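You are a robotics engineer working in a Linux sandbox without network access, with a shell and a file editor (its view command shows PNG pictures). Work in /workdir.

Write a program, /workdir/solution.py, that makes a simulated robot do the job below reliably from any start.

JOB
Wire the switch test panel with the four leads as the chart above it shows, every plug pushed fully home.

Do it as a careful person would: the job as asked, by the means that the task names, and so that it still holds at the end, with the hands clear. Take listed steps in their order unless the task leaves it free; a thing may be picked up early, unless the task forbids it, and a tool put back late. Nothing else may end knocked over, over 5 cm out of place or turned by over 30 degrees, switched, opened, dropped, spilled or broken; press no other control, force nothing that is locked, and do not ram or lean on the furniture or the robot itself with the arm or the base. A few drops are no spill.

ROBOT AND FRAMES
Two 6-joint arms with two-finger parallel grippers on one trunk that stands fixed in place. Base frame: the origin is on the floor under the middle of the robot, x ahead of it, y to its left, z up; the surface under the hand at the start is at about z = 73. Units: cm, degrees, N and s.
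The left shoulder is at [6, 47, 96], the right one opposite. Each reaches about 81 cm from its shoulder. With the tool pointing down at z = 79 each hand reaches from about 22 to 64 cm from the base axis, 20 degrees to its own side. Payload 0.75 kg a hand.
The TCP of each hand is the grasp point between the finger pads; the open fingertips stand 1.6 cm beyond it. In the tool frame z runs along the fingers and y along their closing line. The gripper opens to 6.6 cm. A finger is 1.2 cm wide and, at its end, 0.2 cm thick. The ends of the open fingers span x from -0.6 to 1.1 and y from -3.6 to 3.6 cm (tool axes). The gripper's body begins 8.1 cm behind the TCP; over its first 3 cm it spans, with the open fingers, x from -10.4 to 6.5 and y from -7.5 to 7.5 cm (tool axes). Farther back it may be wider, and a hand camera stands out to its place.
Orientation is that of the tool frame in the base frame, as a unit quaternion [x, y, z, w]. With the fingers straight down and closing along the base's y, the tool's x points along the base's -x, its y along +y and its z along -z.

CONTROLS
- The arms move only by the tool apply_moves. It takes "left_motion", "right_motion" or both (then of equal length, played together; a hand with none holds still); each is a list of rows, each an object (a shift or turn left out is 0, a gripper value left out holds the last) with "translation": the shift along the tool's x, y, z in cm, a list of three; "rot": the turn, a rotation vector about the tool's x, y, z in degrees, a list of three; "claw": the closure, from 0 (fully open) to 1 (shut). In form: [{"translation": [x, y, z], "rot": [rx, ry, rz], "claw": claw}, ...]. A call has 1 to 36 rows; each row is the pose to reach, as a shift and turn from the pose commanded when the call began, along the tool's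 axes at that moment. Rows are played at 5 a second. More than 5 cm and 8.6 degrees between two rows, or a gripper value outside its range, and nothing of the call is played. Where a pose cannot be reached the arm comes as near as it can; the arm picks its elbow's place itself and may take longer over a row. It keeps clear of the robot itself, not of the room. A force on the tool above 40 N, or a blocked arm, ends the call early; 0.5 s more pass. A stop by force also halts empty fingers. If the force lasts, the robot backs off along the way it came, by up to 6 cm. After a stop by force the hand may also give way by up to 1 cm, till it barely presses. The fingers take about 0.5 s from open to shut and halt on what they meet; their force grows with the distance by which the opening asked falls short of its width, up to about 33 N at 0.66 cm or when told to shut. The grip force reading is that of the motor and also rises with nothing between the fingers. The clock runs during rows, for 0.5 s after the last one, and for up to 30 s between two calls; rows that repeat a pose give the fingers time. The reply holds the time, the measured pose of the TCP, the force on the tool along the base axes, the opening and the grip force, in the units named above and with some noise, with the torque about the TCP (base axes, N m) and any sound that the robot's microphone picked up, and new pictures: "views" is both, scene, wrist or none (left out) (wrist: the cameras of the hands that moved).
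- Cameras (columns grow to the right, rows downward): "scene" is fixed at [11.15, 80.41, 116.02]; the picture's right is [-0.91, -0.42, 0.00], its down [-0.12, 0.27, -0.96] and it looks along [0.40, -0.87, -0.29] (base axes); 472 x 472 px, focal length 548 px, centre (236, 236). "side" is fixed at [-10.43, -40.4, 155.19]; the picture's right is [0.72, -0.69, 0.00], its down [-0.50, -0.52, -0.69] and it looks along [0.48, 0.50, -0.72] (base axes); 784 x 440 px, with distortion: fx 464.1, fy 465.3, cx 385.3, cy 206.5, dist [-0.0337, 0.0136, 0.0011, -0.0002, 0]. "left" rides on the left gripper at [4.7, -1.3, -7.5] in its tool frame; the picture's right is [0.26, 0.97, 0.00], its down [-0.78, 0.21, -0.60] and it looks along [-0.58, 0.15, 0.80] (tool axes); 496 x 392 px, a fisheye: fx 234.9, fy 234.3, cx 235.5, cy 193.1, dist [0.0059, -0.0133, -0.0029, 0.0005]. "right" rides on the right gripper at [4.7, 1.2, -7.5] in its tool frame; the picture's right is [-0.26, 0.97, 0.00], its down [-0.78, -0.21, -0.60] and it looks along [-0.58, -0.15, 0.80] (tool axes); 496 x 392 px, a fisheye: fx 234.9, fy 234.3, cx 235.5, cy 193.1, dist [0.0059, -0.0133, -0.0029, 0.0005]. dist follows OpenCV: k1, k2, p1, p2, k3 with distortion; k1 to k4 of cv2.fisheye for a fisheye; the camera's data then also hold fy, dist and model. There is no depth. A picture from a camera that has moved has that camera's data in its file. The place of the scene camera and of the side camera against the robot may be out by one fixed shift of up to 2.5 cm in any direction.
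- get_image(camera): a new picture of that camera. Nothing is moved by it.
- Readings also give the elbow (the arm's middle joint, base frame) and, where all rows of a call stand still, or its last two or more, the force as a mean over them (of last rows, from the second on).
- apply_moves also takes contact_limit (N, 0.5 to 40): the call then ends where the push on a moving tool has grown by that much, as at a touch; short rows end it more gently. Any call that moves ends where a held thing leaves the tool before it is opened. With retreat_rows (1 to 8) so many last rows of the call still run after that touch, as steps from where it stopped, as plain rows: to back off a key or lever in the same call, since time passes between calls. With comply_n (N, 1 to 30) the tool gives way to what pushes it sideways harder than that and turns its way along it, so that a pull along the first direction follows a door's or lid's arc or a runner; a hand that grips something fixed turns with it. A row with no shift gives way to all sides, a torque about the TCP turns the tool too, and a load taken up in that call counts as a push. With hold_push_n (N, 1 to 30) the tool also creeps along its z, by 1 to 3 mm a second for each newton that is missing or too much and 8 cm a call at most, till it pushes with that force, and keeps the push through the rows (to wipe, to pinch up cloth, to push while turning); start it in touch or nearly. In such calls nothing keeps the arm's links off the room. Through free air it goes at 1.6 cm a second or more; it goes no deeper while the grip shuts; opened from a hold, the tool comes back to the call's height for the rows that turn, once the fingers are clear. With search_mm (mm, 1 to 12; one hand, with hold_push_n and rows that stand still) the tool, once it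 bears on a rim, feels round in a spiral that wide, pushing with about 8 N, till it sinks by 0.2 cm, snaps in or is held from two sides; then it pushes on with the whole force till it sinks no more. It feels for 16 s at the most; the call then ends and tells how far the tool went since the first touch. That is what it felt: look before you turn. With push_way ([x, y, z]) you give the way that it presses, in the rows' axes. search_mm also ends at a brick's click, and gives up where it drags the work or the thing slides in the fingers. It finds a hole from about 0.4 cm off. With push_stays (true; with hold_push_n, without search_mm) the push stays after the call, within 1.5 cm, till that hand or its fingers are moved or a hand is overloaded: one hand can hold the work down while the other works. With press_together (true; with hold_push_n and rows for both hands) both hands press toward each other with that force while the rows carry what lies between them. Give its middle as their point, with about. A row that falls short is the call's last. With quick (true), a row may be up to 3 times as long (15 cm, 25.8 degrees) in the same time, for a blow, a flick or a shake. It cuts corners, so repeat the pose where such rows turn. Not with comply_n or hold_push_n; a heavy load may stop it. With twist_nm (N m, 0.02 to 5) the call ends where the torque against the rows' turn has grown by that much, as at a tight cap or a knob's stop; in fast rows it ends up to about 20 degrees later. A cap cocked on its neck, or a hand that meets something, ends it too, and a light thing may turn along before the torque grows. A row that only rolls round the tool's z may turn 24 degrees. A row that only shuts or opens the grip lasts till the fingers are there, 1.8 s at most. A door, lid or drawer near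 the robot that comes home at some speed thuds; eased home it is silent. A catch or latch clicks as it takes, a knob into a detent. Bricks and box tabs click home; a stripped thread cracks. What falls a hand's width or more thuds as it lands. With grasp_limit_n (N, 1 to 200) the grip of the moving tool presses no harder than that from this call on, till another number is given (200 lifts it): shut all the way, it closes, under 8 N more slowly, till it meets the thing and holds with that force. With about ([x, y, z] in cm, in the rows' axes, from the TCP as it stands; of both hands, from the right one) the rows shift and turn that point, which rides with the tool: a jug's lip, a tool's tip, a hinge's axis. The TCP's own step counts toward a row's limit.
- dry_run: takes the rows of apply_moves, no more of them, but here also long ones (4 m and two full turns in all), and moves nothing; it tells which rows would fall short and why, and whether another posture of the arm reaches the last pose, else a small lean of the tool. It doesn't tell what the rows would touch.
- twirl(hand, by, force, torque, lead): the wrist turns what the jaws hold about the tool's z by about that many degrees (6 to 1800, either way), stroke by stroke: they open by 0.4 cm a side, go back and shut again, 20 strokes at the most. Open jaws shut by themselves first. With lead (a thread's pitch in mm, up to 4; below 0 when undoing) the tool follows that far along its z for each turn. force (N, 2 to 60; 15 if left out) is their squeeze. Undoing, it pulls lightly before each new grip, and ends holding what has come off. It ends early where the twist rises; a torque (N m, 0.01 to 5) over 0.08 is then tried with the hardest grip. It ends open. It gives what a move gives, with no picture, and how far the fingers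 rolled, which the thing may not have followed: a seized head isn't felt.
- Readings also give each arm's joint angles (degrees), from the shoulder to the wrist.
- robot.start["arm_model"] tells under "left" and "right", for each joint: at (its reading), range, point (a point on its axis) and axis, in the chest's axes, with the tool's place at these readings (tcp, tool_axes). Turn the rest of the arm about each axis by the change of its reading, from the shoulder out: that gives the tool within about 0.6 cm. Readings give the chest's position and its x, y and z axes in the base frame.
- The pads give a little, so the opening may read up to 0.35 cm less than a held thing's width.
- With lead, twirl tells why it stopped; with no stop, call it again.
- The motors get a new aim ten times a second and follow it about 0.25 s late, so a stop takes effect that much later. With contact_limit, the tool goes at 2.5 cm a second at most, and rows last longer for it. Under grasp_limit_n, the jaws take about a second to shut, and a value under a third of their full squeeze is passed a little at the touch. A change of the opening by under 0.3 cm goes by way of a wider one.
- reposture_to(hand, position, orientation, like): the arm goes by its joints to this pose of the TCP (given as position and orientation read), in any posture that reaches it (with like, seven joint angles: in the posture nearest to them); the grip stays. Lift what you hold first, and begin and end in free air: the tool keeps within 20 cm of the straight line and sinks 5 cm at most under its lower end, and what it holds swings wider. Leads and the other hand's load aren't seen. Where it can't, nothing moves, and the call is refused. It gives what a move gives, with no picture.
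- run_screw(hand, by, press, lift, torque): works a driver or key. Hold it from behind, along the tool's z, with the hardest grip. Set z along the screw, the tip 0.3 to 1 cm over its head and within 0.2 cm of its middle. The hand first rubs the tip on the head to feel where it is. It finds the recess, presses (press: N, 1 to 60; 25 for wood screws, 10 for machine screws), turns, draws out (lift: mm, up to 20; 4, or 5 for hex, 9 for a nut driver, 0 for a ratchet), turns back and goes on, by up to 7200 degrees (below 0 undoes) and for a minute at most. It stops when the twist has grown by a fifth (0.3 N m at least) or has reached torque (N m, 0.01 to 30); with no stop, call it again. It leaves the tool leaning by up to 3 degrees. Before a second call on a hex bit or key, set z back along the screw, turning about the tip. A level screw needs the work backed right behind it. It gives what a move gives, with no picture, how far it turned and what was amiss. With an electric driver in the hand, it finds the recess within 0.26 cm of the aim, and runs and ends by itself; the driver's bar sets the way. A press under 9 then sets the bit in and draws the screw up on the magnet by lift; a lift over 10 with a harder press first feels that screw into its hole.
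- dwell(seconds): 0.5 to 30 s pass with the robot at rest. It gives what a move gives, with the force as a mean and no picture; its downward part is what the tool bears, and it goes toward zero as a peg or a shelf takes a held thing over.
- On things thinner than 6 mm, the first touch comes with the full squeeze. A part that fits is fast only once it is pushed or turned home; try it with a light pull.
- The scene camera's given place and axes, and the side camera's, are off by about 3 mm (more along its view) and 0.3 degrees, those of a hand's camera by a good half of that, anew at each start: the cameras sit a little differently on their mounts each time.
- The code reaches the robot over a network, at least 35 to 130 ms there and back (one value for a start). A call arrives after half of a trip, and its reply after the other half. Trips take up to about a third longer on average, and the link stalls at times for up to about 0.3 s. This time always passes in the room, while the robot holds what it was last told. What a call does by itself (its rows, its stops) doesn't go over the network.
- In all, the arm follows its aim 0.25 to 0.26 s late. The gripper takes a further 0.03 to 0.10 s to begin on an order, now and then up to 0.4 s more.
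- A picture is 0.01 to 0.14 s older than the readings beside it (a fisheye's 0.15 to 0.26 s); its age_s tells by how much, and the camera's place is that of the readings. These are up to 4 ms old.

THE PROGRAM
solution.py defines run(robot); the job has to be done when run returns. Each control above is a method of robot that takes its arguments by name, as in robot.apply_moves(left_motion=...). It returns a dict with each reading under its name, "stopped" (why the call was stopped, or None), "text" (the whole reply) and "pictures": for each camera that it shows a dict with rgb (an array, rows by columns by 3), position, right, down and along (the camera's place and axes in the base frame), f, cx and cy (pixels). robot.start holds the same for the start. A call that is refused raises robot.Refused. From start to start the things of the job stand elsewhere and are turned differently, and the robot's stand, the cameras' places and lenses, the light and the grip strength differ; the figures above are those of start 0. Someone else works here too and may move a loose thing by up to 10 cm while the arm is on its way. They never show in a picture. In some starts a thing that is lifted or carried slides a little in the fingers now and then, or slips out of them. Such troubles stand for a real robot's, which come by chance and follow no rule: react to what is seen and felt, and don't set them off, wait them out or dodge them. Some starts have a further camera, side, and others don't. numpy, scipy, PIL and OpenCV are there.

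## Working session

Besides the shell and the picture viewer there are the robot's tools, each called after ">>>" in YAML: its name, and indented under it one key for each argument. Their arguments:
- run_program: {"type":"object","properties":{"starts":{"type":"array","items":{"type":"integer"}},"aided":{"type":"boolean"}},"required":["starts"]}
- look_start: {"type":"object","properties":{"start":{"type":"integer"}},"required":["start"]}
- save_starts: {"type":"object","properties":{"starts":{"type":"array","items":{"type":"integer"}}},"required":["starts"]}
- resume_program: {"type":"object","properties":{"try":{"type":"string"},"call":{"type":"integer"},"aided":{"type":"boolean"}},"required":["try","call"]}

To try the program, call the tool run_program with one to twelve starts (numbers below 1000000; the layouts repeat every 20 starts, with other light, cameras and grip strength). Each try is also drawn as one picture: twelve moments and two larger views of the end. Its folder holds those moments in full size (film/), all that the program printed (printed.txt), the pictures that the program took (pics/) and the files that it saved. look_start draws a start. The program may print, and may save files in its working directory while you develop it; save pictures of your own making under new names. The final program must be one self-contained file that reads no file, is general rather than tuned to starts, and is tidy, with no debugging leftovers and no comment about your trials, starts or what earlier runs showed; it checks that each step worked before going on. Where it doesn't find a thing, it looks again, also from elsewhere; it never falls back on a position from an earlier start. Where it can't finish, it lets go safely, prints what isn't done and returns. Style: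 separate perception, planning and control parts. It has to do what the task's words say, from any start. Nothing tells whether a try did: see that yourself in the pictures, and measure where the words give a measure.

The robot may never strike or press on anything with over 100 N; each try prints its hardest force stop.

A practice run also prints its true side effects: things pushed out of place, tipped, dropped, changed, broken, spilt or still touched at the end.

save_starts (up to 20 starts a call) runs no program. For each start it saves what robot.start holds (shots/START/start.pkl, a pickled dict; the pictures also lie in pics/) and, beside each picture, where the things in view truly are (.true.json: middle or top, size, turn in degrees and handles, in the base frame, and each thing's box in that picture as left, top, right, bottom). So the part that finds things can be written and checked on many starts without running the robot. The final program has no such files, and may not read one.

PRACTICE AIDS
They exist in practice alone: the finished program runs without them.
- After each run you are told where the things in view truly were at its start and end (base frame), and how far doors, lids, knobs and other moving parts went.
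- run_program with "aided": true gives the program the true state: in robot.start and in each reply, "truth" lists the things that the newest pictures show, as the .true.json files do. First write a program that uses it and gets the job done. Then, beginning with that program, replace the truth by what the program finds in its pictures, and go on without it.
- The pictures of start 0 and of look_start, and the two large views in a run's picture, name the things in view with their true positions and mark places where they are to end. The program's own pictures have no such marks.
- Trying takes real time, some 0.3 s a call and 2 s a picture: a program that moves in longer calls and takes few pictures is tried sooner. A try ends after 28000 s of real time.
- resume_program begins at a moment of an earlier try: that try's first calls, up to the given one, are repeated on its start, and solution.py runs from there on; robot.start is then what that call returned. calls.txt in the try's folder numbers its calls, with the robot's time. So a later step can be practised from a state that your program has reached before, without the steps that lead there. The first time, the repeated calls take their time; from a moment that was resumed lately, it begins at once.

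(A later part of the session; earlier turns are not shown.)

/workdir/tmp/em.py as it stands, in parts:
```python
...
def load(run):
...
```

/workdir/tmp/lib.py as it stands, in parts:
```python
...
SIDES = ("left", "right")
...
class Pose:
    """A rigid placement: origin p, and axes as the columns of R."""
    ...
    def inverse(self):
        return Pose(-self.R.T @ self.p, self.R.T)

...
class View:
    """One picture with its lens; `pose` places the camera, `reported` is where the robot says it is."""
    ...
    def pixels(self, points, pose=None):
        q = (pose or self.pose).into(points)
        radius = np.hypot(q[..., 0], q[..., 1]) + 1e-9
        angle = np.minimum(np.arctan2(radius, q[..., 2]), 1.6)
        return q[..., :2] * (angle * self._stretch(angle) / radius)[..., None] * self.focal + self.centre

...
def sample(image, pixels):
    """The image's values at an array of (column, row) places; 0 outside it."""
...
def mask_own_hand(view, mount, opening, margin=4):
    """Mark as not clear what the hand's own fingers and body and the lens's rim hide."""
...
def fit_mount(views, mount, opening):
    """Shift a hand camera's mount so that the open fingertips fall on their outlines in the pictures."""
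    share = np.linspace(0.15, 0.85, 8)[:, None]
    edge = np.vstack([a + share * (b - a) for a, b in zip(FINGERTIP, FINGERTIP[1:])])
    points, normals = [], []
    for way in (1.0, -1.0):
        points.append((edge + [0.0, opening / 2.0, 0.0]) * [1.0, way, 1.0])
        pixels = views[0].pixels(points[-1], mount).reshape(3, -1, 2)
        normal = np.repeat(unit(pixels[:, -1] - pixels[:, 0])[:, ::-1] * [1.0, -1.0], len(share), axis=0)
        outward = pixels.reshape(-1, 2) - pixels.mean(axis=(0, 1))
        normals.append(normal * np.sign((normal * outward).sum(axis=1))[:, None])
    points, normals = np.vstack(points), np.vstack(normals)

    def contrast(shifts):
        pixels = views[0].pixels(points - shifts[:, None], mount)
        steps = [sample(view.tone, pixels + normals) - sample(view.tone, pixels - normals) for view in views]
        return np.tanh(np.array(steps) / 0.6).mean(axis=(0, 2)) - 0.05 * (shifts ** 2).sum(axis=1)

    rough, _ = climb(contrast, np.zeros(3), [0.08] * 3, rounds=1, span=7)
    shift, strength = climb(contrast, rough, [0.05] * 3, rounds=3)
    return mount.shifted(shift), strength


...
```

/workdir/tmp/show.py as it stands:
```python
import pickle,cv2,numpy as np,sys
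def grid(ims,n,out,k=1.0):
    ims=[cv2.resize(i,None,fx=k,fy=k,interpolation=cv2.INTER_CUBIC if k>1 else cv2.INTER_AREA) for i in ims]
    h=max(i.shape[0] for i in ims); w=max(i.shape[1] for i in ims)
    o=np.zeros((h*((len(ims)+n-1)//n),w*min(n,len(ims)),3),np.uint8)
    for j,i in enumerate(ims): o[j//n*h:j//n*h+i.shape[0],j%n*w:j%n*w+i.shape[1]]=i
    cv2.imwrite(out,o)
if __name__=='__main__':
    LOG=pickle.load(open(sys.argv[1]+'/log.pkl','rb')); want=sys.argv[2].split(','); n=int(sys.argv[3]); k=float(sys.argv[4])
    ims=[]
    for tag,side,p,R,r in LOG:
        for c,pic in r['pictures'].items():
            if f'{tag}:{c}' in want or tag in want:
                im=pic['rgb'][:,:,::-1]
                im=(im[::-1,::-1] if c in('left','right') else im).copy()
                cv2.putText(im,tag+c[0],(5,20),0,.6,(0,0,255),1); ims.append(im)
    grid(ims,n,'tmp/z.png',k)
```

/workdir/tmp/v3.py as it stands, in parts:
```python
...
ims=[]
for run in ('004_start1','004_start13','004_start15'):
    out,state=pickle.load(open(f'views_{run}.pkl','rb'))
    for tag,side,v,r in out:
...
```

View /workdir/tmp/z.png

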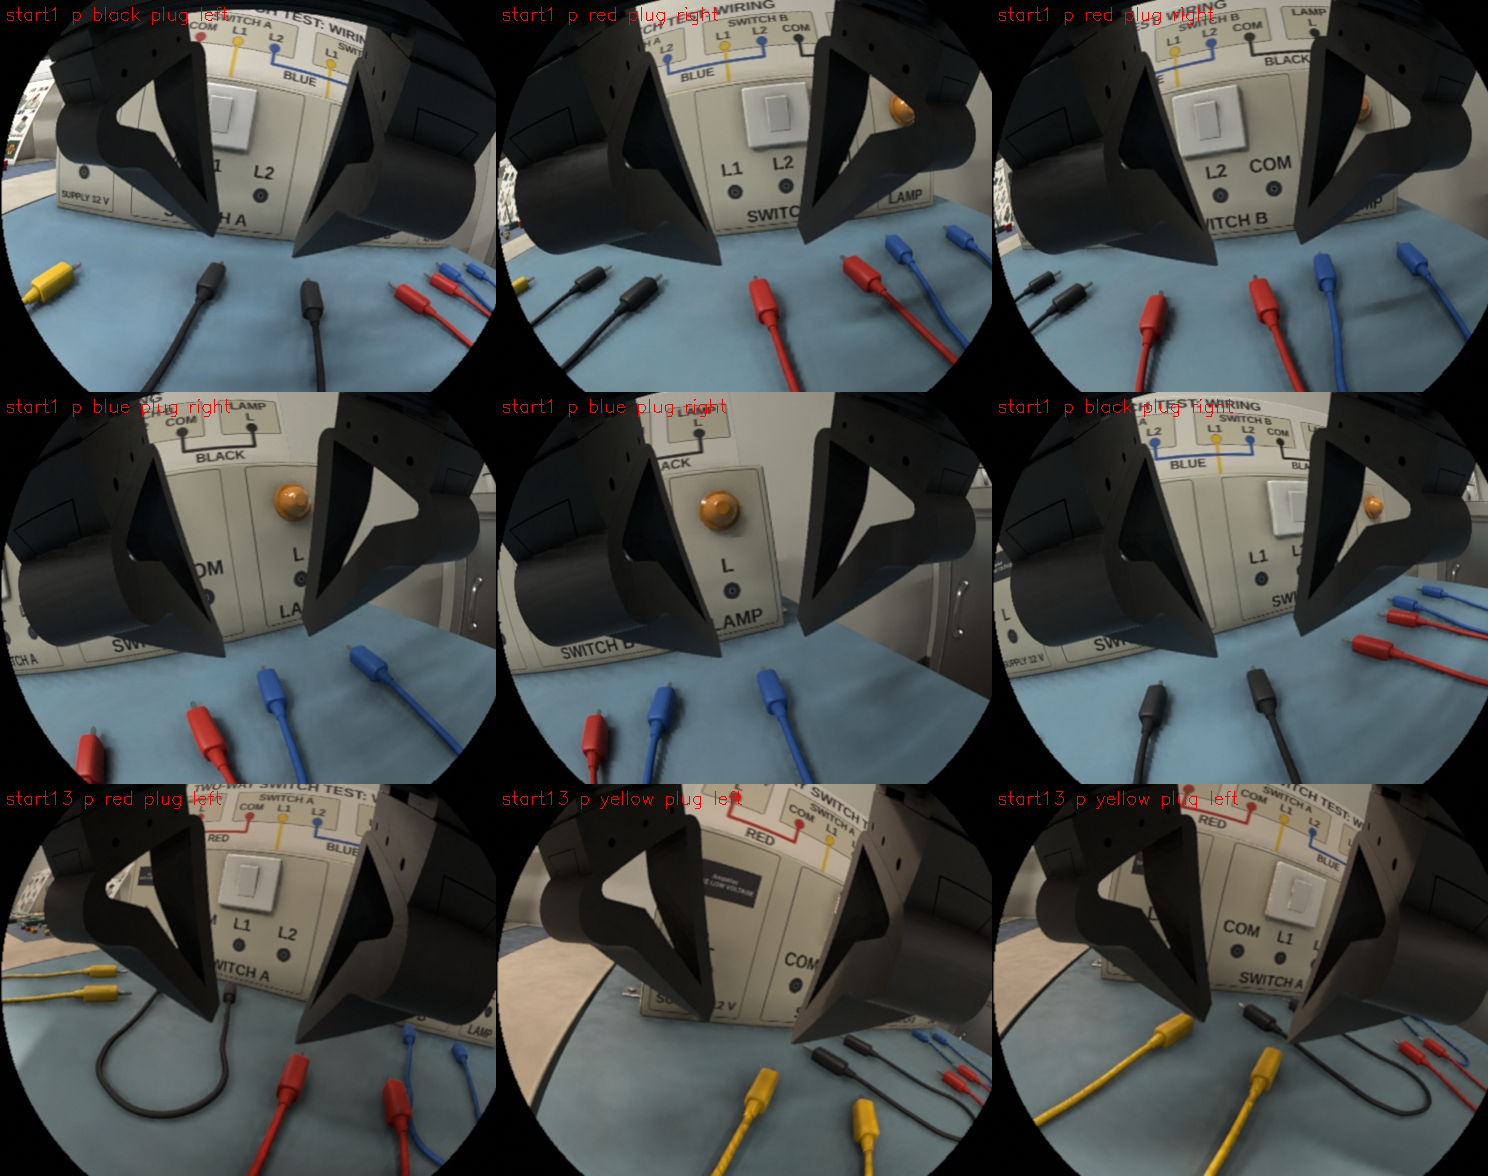

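```bash
cd /workdir/tmp && cat > v4.py <<'E'
import pickle,sys
from lib import *
from show import grid
ims=[]
for run in ('004_start1','004_start13','004_start15'):
    out,state=pickle.load(open(f'views_{run}.pkl','rb'))
    for tag,side,v,r in out:
        if tag in('s2','s3','s0'):
            xs=np.arange(2,-40,-0.15); ys=np.arange(40,-40,-0.15)
            X,Y=np.meshgrid(xs,ys,indexing='ij')
            px=v.pixels(np.stack([X,Y,X*0+0.6],-1))
            im=sample(v.image,px)*(0.4+0.6*sample(v.clear,px))[...,None]
            im=im.astype(np.uint8)[:,:,::-1].copy(); cv2.putText(im,run[4:]+' '+tag+' '+side+str(v.pose.p.round(0)),(5,20),0,.6,(0,0,255),1); ims.append(im)
    del out
print(len(ims))
grid(ims[:12],3,'z.png',1.0)
E
python3 v4.py
```

```text
18
```

View /workdir/tmp/z.png

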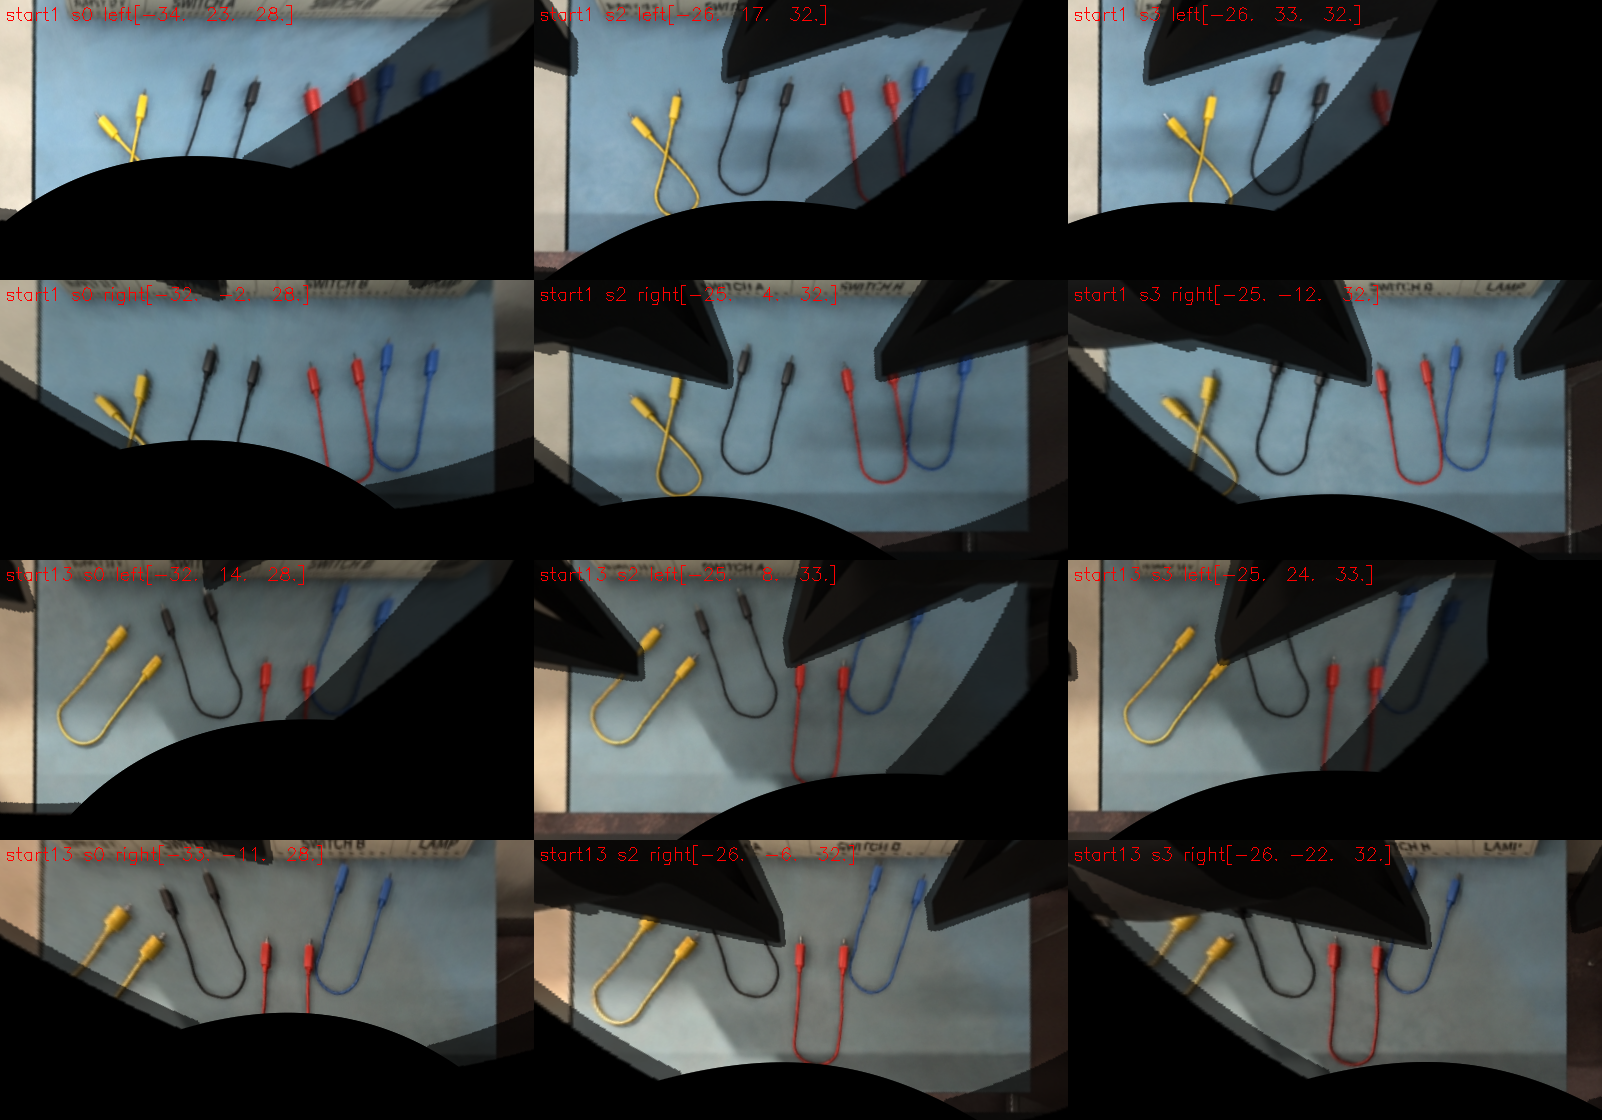

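```bash
cd /workdir/tmp && cat > v5.py <<'E'
import pickle,sys
from lib import *
from show import grid
ims=[]
out,state=pickle.load(open(f'views_004_start1.pkl','rb'))
ps=[v for tag,side,v,r in out if tag.startswith('p ')]
def crop(v,x,y,h=40):
    im=v.rgb[::-1,::-1,::-1]; im=cv2.copyMakeBorder(im,h,h,h,h,0)
    return cv2.resize(im[y:y+2*h,x:x+2*h],None,fx=5,fy=5,interpolation=cv2.INTER_CUBIC)
ims=[crop(ps[0],50,285),crop(ps[0],410,295),crop(ps[1],365,272),crop(ps[1],268,300),crop(ps[5],382,255),crop(ps[3],205,340),crop(ps[3],372,275),crop(ps[1],140,295)]
del out
out,state=pickle.load(open(f'views_004_start13.pkl','rb'))
ps=[v for tag,side,v,r in out if tag.startswith('p ')]
ims+=[crop(ps[0],100,200),crop(ps[1],265,310),crop(ps[1],335,275),crop(ps[2],180,250)]
grid(ims,4,'z.png',1.0)
E
python3 v5.py; cat ../shots/0/pics/*scene*.true.json | head -50; ls ../shots/0 ../shots/0/pics
```

```text
{"time_s": 0.0, "things": [{"name": "red test lead", "centre": [31.7, -7.7, 73.3], "corners": [[40.0, -7.0, 73.6], [27.6, -3.6, 73.2], [25.9, -8.2, 73.2], [37.8, -13.4, 73.6]], "top_z": 73.6, "box": [295, 301, 377, 336]}, {"name": "red plug", "centre": [42.5, -7.8, 73.6], "size": [1.3, 1.3, 5.6], "yaw": -109.0, "tilt": 90, "foot_top_z": [73.0, 74.3], "box": [272, 303, 297, 315]}, {"name": "red plug", "centre": [40.3, -14.3, 73.6], "size": [1.3, 1.3, 5.6], "yaw": -109.0, "tilt": 90, "foot_top_z": [73.0, 74.3], "box": [295, 292, 319, 303]}, {"name": "yellow test lead", "centre": [36.2, 24.8, 73.3], "corners": [[44.5, 24.1, 73.6], [42.3, 30.5, 73.6], [30.8, 26.0, 73.2], [32.1, 20.6, 73.2]], "top_z": 73.6, "box": [178, 395, 291, 440]}, {"name": "yellow plug", "centre": [44.8, 31.3, 73.6], "size": [1.3, 1.3, 5.6], "yaw": -71.0, "tilt": 90, "foot_top_z": [73.0, 74.3], "box": [134, 419, 178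, 434]}, {"name": "yellow plug", "centre": [47.0, 24.9, 73.6], "size": [1.3, 1.3, 5.6], "yaw": -71.0, "tilt": 90, "foot_top_z": [73.0, 74.3], "box": [148, 389, 189, 402]}, {"name": "blue test lead", "centre": [32.5, -28.1, 73.3], "corners": [[40.9, -28.6, 73.6], [38.5, -22.2, 73.6], [26.8, -27.5, 73.2], [28.1, -32.2, 73.2]], "top_z": 73.6, "box": [326, 272, 395, 289]}, {"name": "blue plug", "centre": [40.9, -21.3, 73.6], "size": [1.3, 1.3, 5.6], "yaw": -69.0, "tilt": 90, "foot_top_z": [73.0, 74.3], "box": [301, 281, 328, 288]}, {"name": "blue plug", "centre": [43.3, -27.7, 73.6], "size": [1.3, 1.3, 5.6], "yaw": -69.0, "tilt": 90, "foot_top_z": [73.0, 74.3], "box": [299, 269, 326, 276]}, {"name": "black test lead", "centre": [24.2, -1.1, 73.3], "corners": [[32.6, -0.9, 73.6], [29.8, 5.0, 73.6], [18.8, -0.7, 73.2], [20.7, -5.6, 73.2]], "top_z": 73.6, "box": [328, 334, 411, 360]}, {"name": "black plug", "centre": [32.1, 6.1, 73.6], "size": [1.3, 1.3, 5.6], "yaw": -65.0, "tilt": 90, "foot_top_z": [73.0, 74.3], "box": [298, 350, 335, 360]}, {"name": "black plug", "centre": [35.0, 0.1, 73.6], "size": [1.3, 1.3, 5.6], "yaw": -68.0, "tilt": 90, "foot_top_z": [73.0, 74.3], "box": [293, 330, 328, 339]}]}../shots/0:
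pics
start.pkl

../shots/0/pics:
000_left.json
000_left.png
000_left.true.json
000_right.json
000_right.png
000_right.true.json
000_scene.json
000_scene.png
000_scene.true.json
000_side.json
000_side.png
000_side.true.json
```

View /workdir/tmp/z.png

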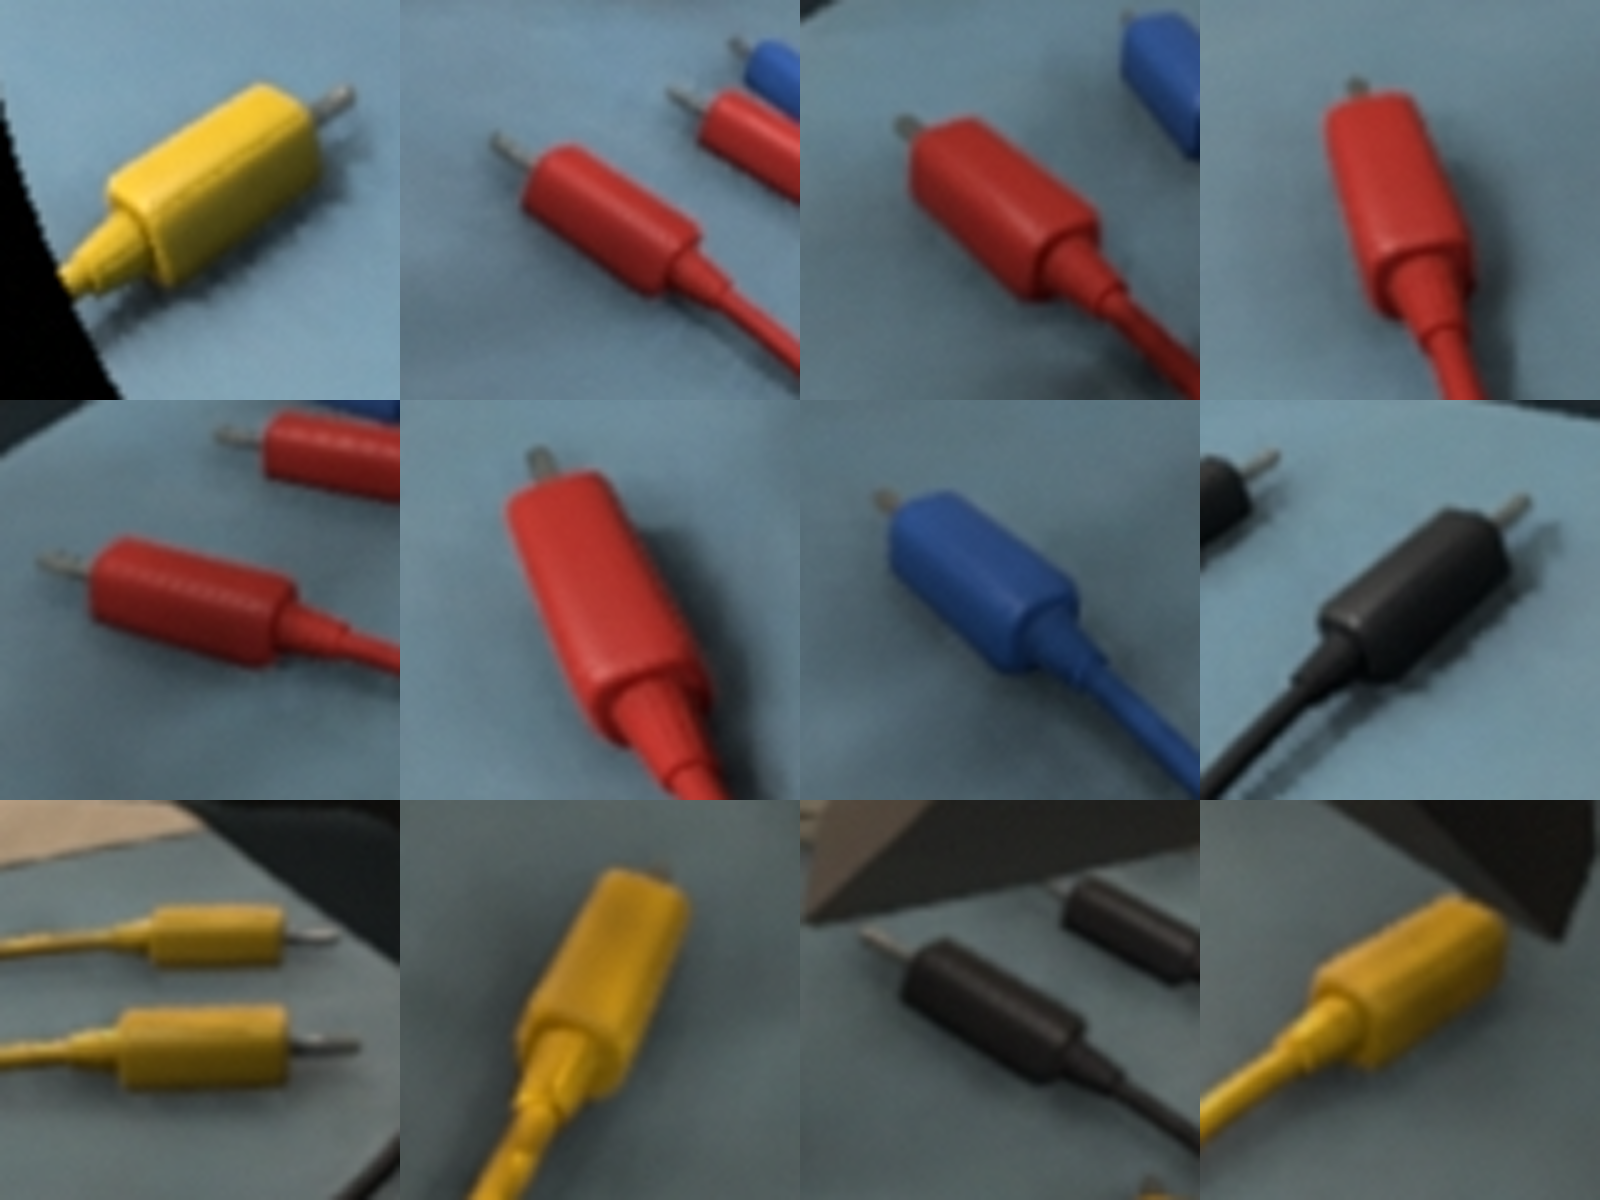

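```bash
cd /workdir/tmp && cat > c1.py <<'E'
import pickle,sys,json
from lib import *
from show import grid
ims=[]
for s in range(20):
    st=pickle.load(open(f'../shots/{s}/start.pkl','rb'))
    for side in SIDES[s%2:s%2+1]:
        im=st['pictures'][side]['rgb'][::-1,::-1,::-1][130:].copy(); cv2.putText(im,f'{s}{side}',(5,20),0,.6,(0,0,255),1); ims.append(im)
grid(ims,4,'z.png',0.9)
E
python3 c1.py
```

```text
(no output)
```

View /workdir/tmp/z.png

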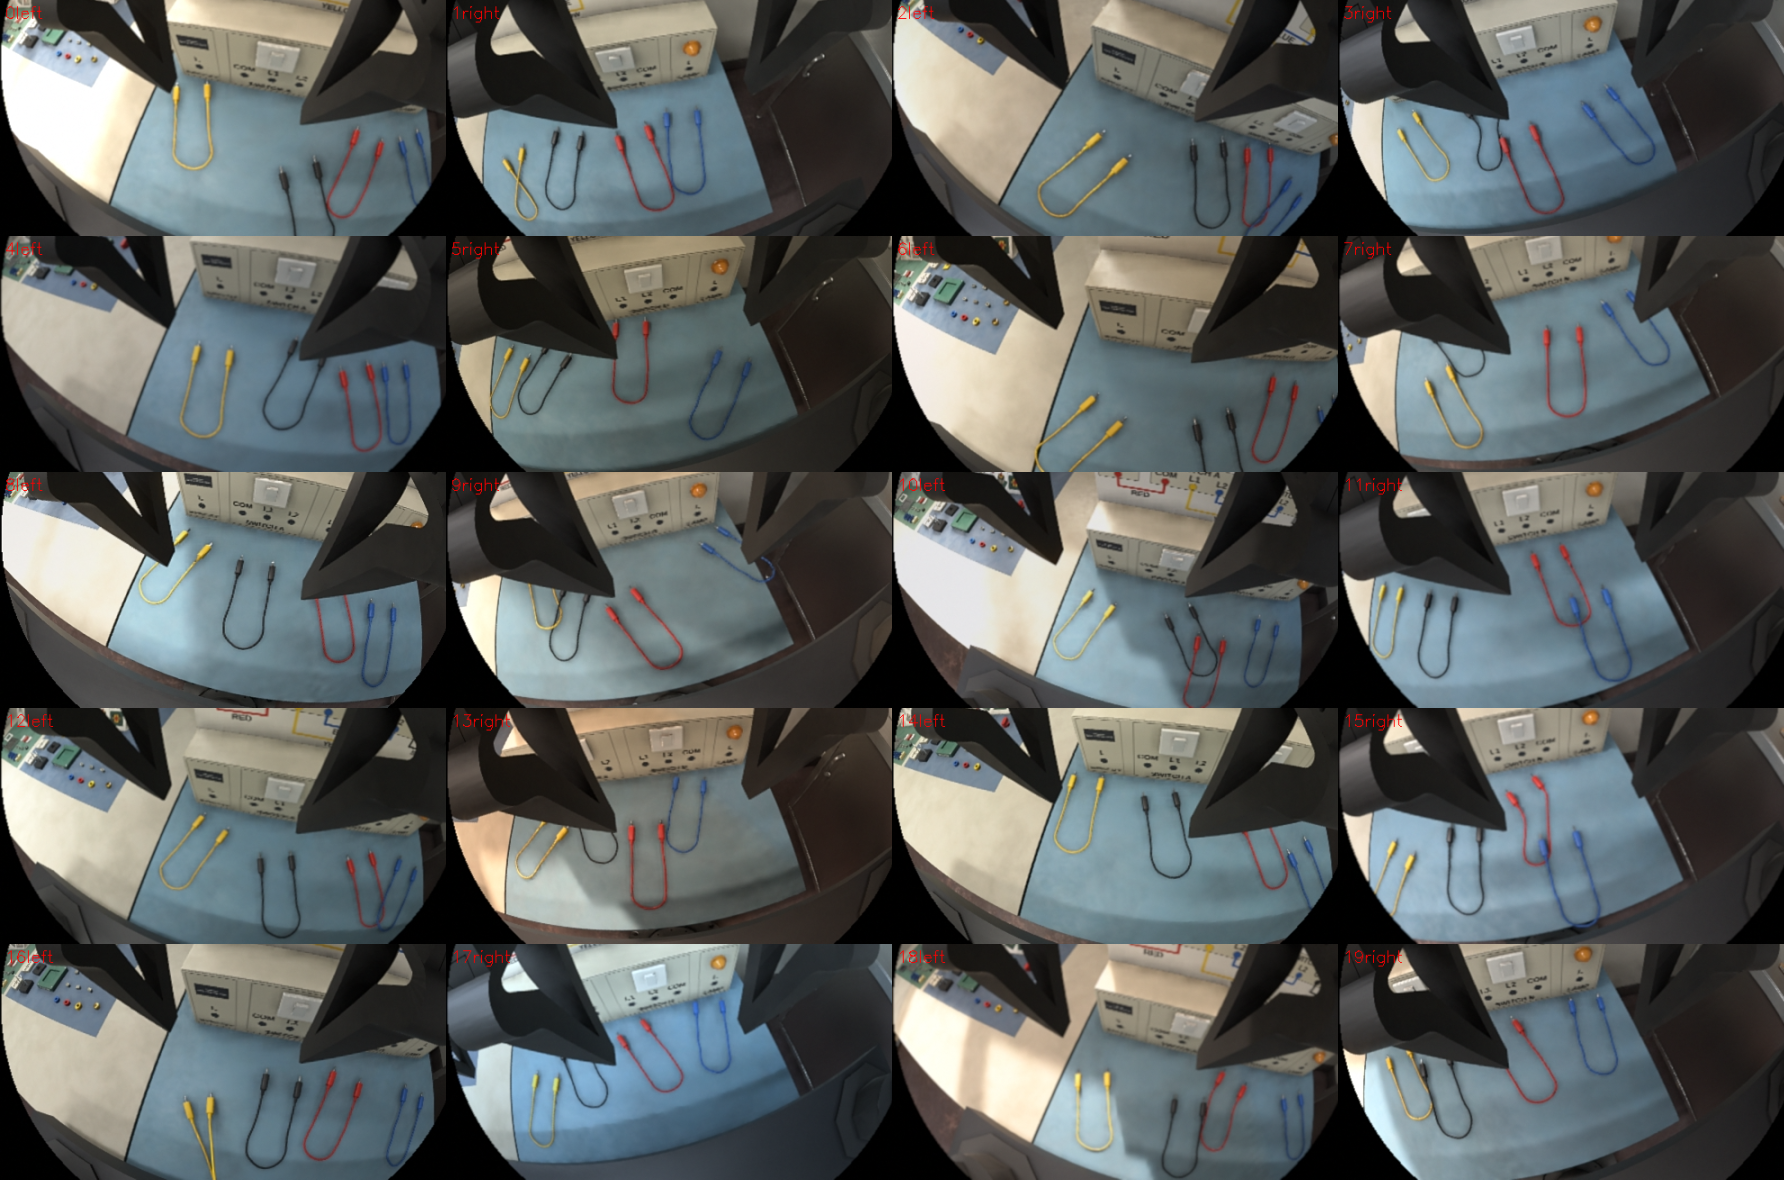

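```bash
cd /workdir/tmp && cat > c2.py <<'E'
import pickle,sys,json,collections
from lib import *
np.set_printoptions(precision=2,suppress=True,linewidth=200)
S=collections.defaultdict(list); M=[]
for s in range(20):
    st=pickle.load(open(f'../shots/{s}/start.pkl','rb'))
    for side in SIDES:
        v=View(st['pictures'][side]); mask_own_hand(v,Pose(st[side+'_position'],Rotation.from_quat(st[side+'_orientation']).as_matrix()).inverse()@v.pose,6.6)
        X,Y=np.meshgrid(np.arange(28,46,1.),np.arange(-25,25,1.)); px=v.pixels(np.stack([X,Y,X*0+73],-1)); ok=sample(v.clear,px)>.99
        mat=np.median(sample(v.image,px)[ok],0); M.append(mat)
        for t in json.load(open(f'../shots/{s}/pics/000_{side}.true.json'))['things']:
            if 'plug' not in t['name']: continue
            l,tp,r,b=t['box']
            if l<10 or tp<5 or r>480 or b>380 or v.clear[tp:b,l:r].min()<1: continue
            pat=v.image[tp:b+1,l:r+1].reshape(-1,3); bg=np.median(v.image[max(tp-6,0):b+7,l-8:r+9].reshape(-1,3),0)
            d=np.linalg.norm(pat-bg,axis=1); k=np.argsort(-d)[:max(8,len(d)//8)]
            c=np.median(pat[k],0); S[t['name']].append(np.r_[c/mat,c/bg])
print(np.percentile(M,[0,10,50,90,100],axis=0))
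for k,a in S.items():
    a=np.array(a); print(k,len(a)); ch=a[:,:3]/a[:,:3].sum(1,keepdims=True); ch2=a[:,3:]/a[:,3:].sum(1,keepdims=True)
    print(np.percentile(np.c_[a,ch,ch2],[2,15,50,85,98],axis=0))
E
python3 c2.py
```

```text
Traceback (most recent call last):
  File "/workdir/tmp/c2.py", line 13, in <module>
    l,tp,r,b=t['box']
             ~^^^^^^^
KeyError: 'box'
```

```bash
cd /workdir/tmp && sed -i "s/if 'plug' not in t\['name'\]: continue/if 'plug' not in t['name'] or 'box' not in t: continue/" c2.py && python3 c2.py; cat ../shots/3/pics/000_left.true.json | head -c 1200
```

```text
[[ 75.31  90.67  94.18]
 [ 82.97 102.42 108.13]
 [105.27 125.82 131.23]
 [123.88 147.79 163.69]
 [134.   163.27 184.97]]
red plug 56
[[0.76 0.27 0.24 0.76 0.3  0.26 0.57 0.17 0.13 0.57 0.17 0.14]
 [1.37 0.38 0.32 1.35 0.39 0.34 0.65 0.17 0.14 0.63 0.18 0.15]
 [1.61 0.42 0.34 1.66 0.45 0.38 0.67 0.18 0.15 0.66 0.18 0.15]
 [1.68 0.47 0.39 1.79 0.5  0.43 0.69 0.19 0.17 0.68 0.19 0.17]
 [1.88 0.51 0.44 1.86 0.56 0.49 0.7  0.22 0.2  0.7  0.23 0.21]]
yellow plug 66
[[0.59 0.49 0.26 0.49 0.42 0.21 0.4  0.33 0.11 0.39 0.33 0.12]
 [0.98 0.72 0.36 0.64 0.55 0.31 0.46 0.35 0.12 0.45 0.34 0.13]
 [1.97 1.4  0.52 1.73 1.28 0.45 0.5  0.36 0.14 0.49 0.36 0.15]
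 [2.53 1.76 0.65 2.05 1.45 0.59 0.52 0.36 0.19 0.52 0.36 0.19]
 [2.91 2.2  0.92 2.17 1.64 0.76 0.53 0.37 0.25 0.53 0.37 0.26]]
blue plug 56
[[0.34 0.42 0.52 0.41 0.51 0.6  0.22 0.29 0.35 0.22 0.3  0.35]
 [0.4  0.51 0.7  0.47 0.59 0.78 0.23 0.31 0.43 0.24 0.31 0.42]
 [0.45 0.58 0.82 0.52 0.66 0.9  0.24 0.31 0.45 0.25 0.32 0.44]
 [0.53 0.64 0.95 0.56 0.7  1.01 0.25 0.32 0.47 0.26 0.32 0.45]
 [0.58 0.76 1.16 0.68 0.81 1.23 0.34 0.33 0.47 0.33 0.33 0.46]]
black plug 47
[[0.26 0.26 0.24 0.24 0.23 0.23 0.32 0.32 0.29 0.33 0.31 0.3 ]
 [0.29 0.28 0.28 0.3  0.28 0.27 0.35 0.32 0.31 0.35 0.32 0.31]
 [0.39 0.35 0.33 0.4  0.36 0.34 0.36 0.33 0.31 0.36 0.32 0.31]
 [0.44 0.39 0.38 0.44 0.4  0.4  0.37 0.33 0.33 0.37 0.33 0.32]
 [0.54 0.45 0.43 0.49 0.44 0.44 0.39 0.34 0.34 0.38 0.34 0.34]]
{"time_s": 0.0, "things": [{"name": "red test lead", "centre": [24.6, 0.0, 73.3], "corners": [[32.7, -2.1, 73.6], [31.5, 4.6, 73.6], [19.0, 1.7, 73.2], [19.7, -3.1, 73.2]], "top_z": 73.6, "box": [116, -15, 174, 60]}, {"name": "red plug", "centre": [34.1, 5.1, 73.6], "size": [1.3, 1.3, 5.6], "yaw": -80.0, "tilt": 90, "foot_top_z": [73.0, 74.3], "box": [154, 52, 166, 78]}, {"name": "red plug", "centre": [35.3, -1.6, 73.6], "size": [1.3, 1.3, 5.6], "yaw": -80.0, "tilt": 90, "foot_top_z": [73.0, 74.3], "box": [122, 52, 137, 80]}, {"name": "yellow test lead", "centre": [34.0, 24.4, 73.3], "corners": [[42.2, 26.1, 73.6], [38.3, 31.6, 73.6], [28.5, 23.9, 73.2], [31.3, 19.2, 73.2]], "top_z": 73.6, "box": [228, 58, 278, 123]}, {"name": "yellow plug", "centre": [40.4, 33.1, 73.6], "size": [1.3, 1.3, 5.6], "yaw": -55.0, "tilt": 90, "foot_top_z": [73.0, 74.3], "box": [275, 113, 285, 136]}, {"name": "yellow plug", "centre": [44.3, 27.6, 73.6], "size": [1.3, 1.3, 5.6], "yaw": -55.0, "tilt": 90, "foot_top_z": [73.0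, 74.3], "box": [246, 122, 256, 144]}, {"name": "blue test lead", "centre": [28.4, -20.4, 73.3], "corners": [[36.7, -21.0, 73.6], [34.4, -14.6, 73.6], [22.7, -19.7, 73.2], [23.5, -24.2,
```

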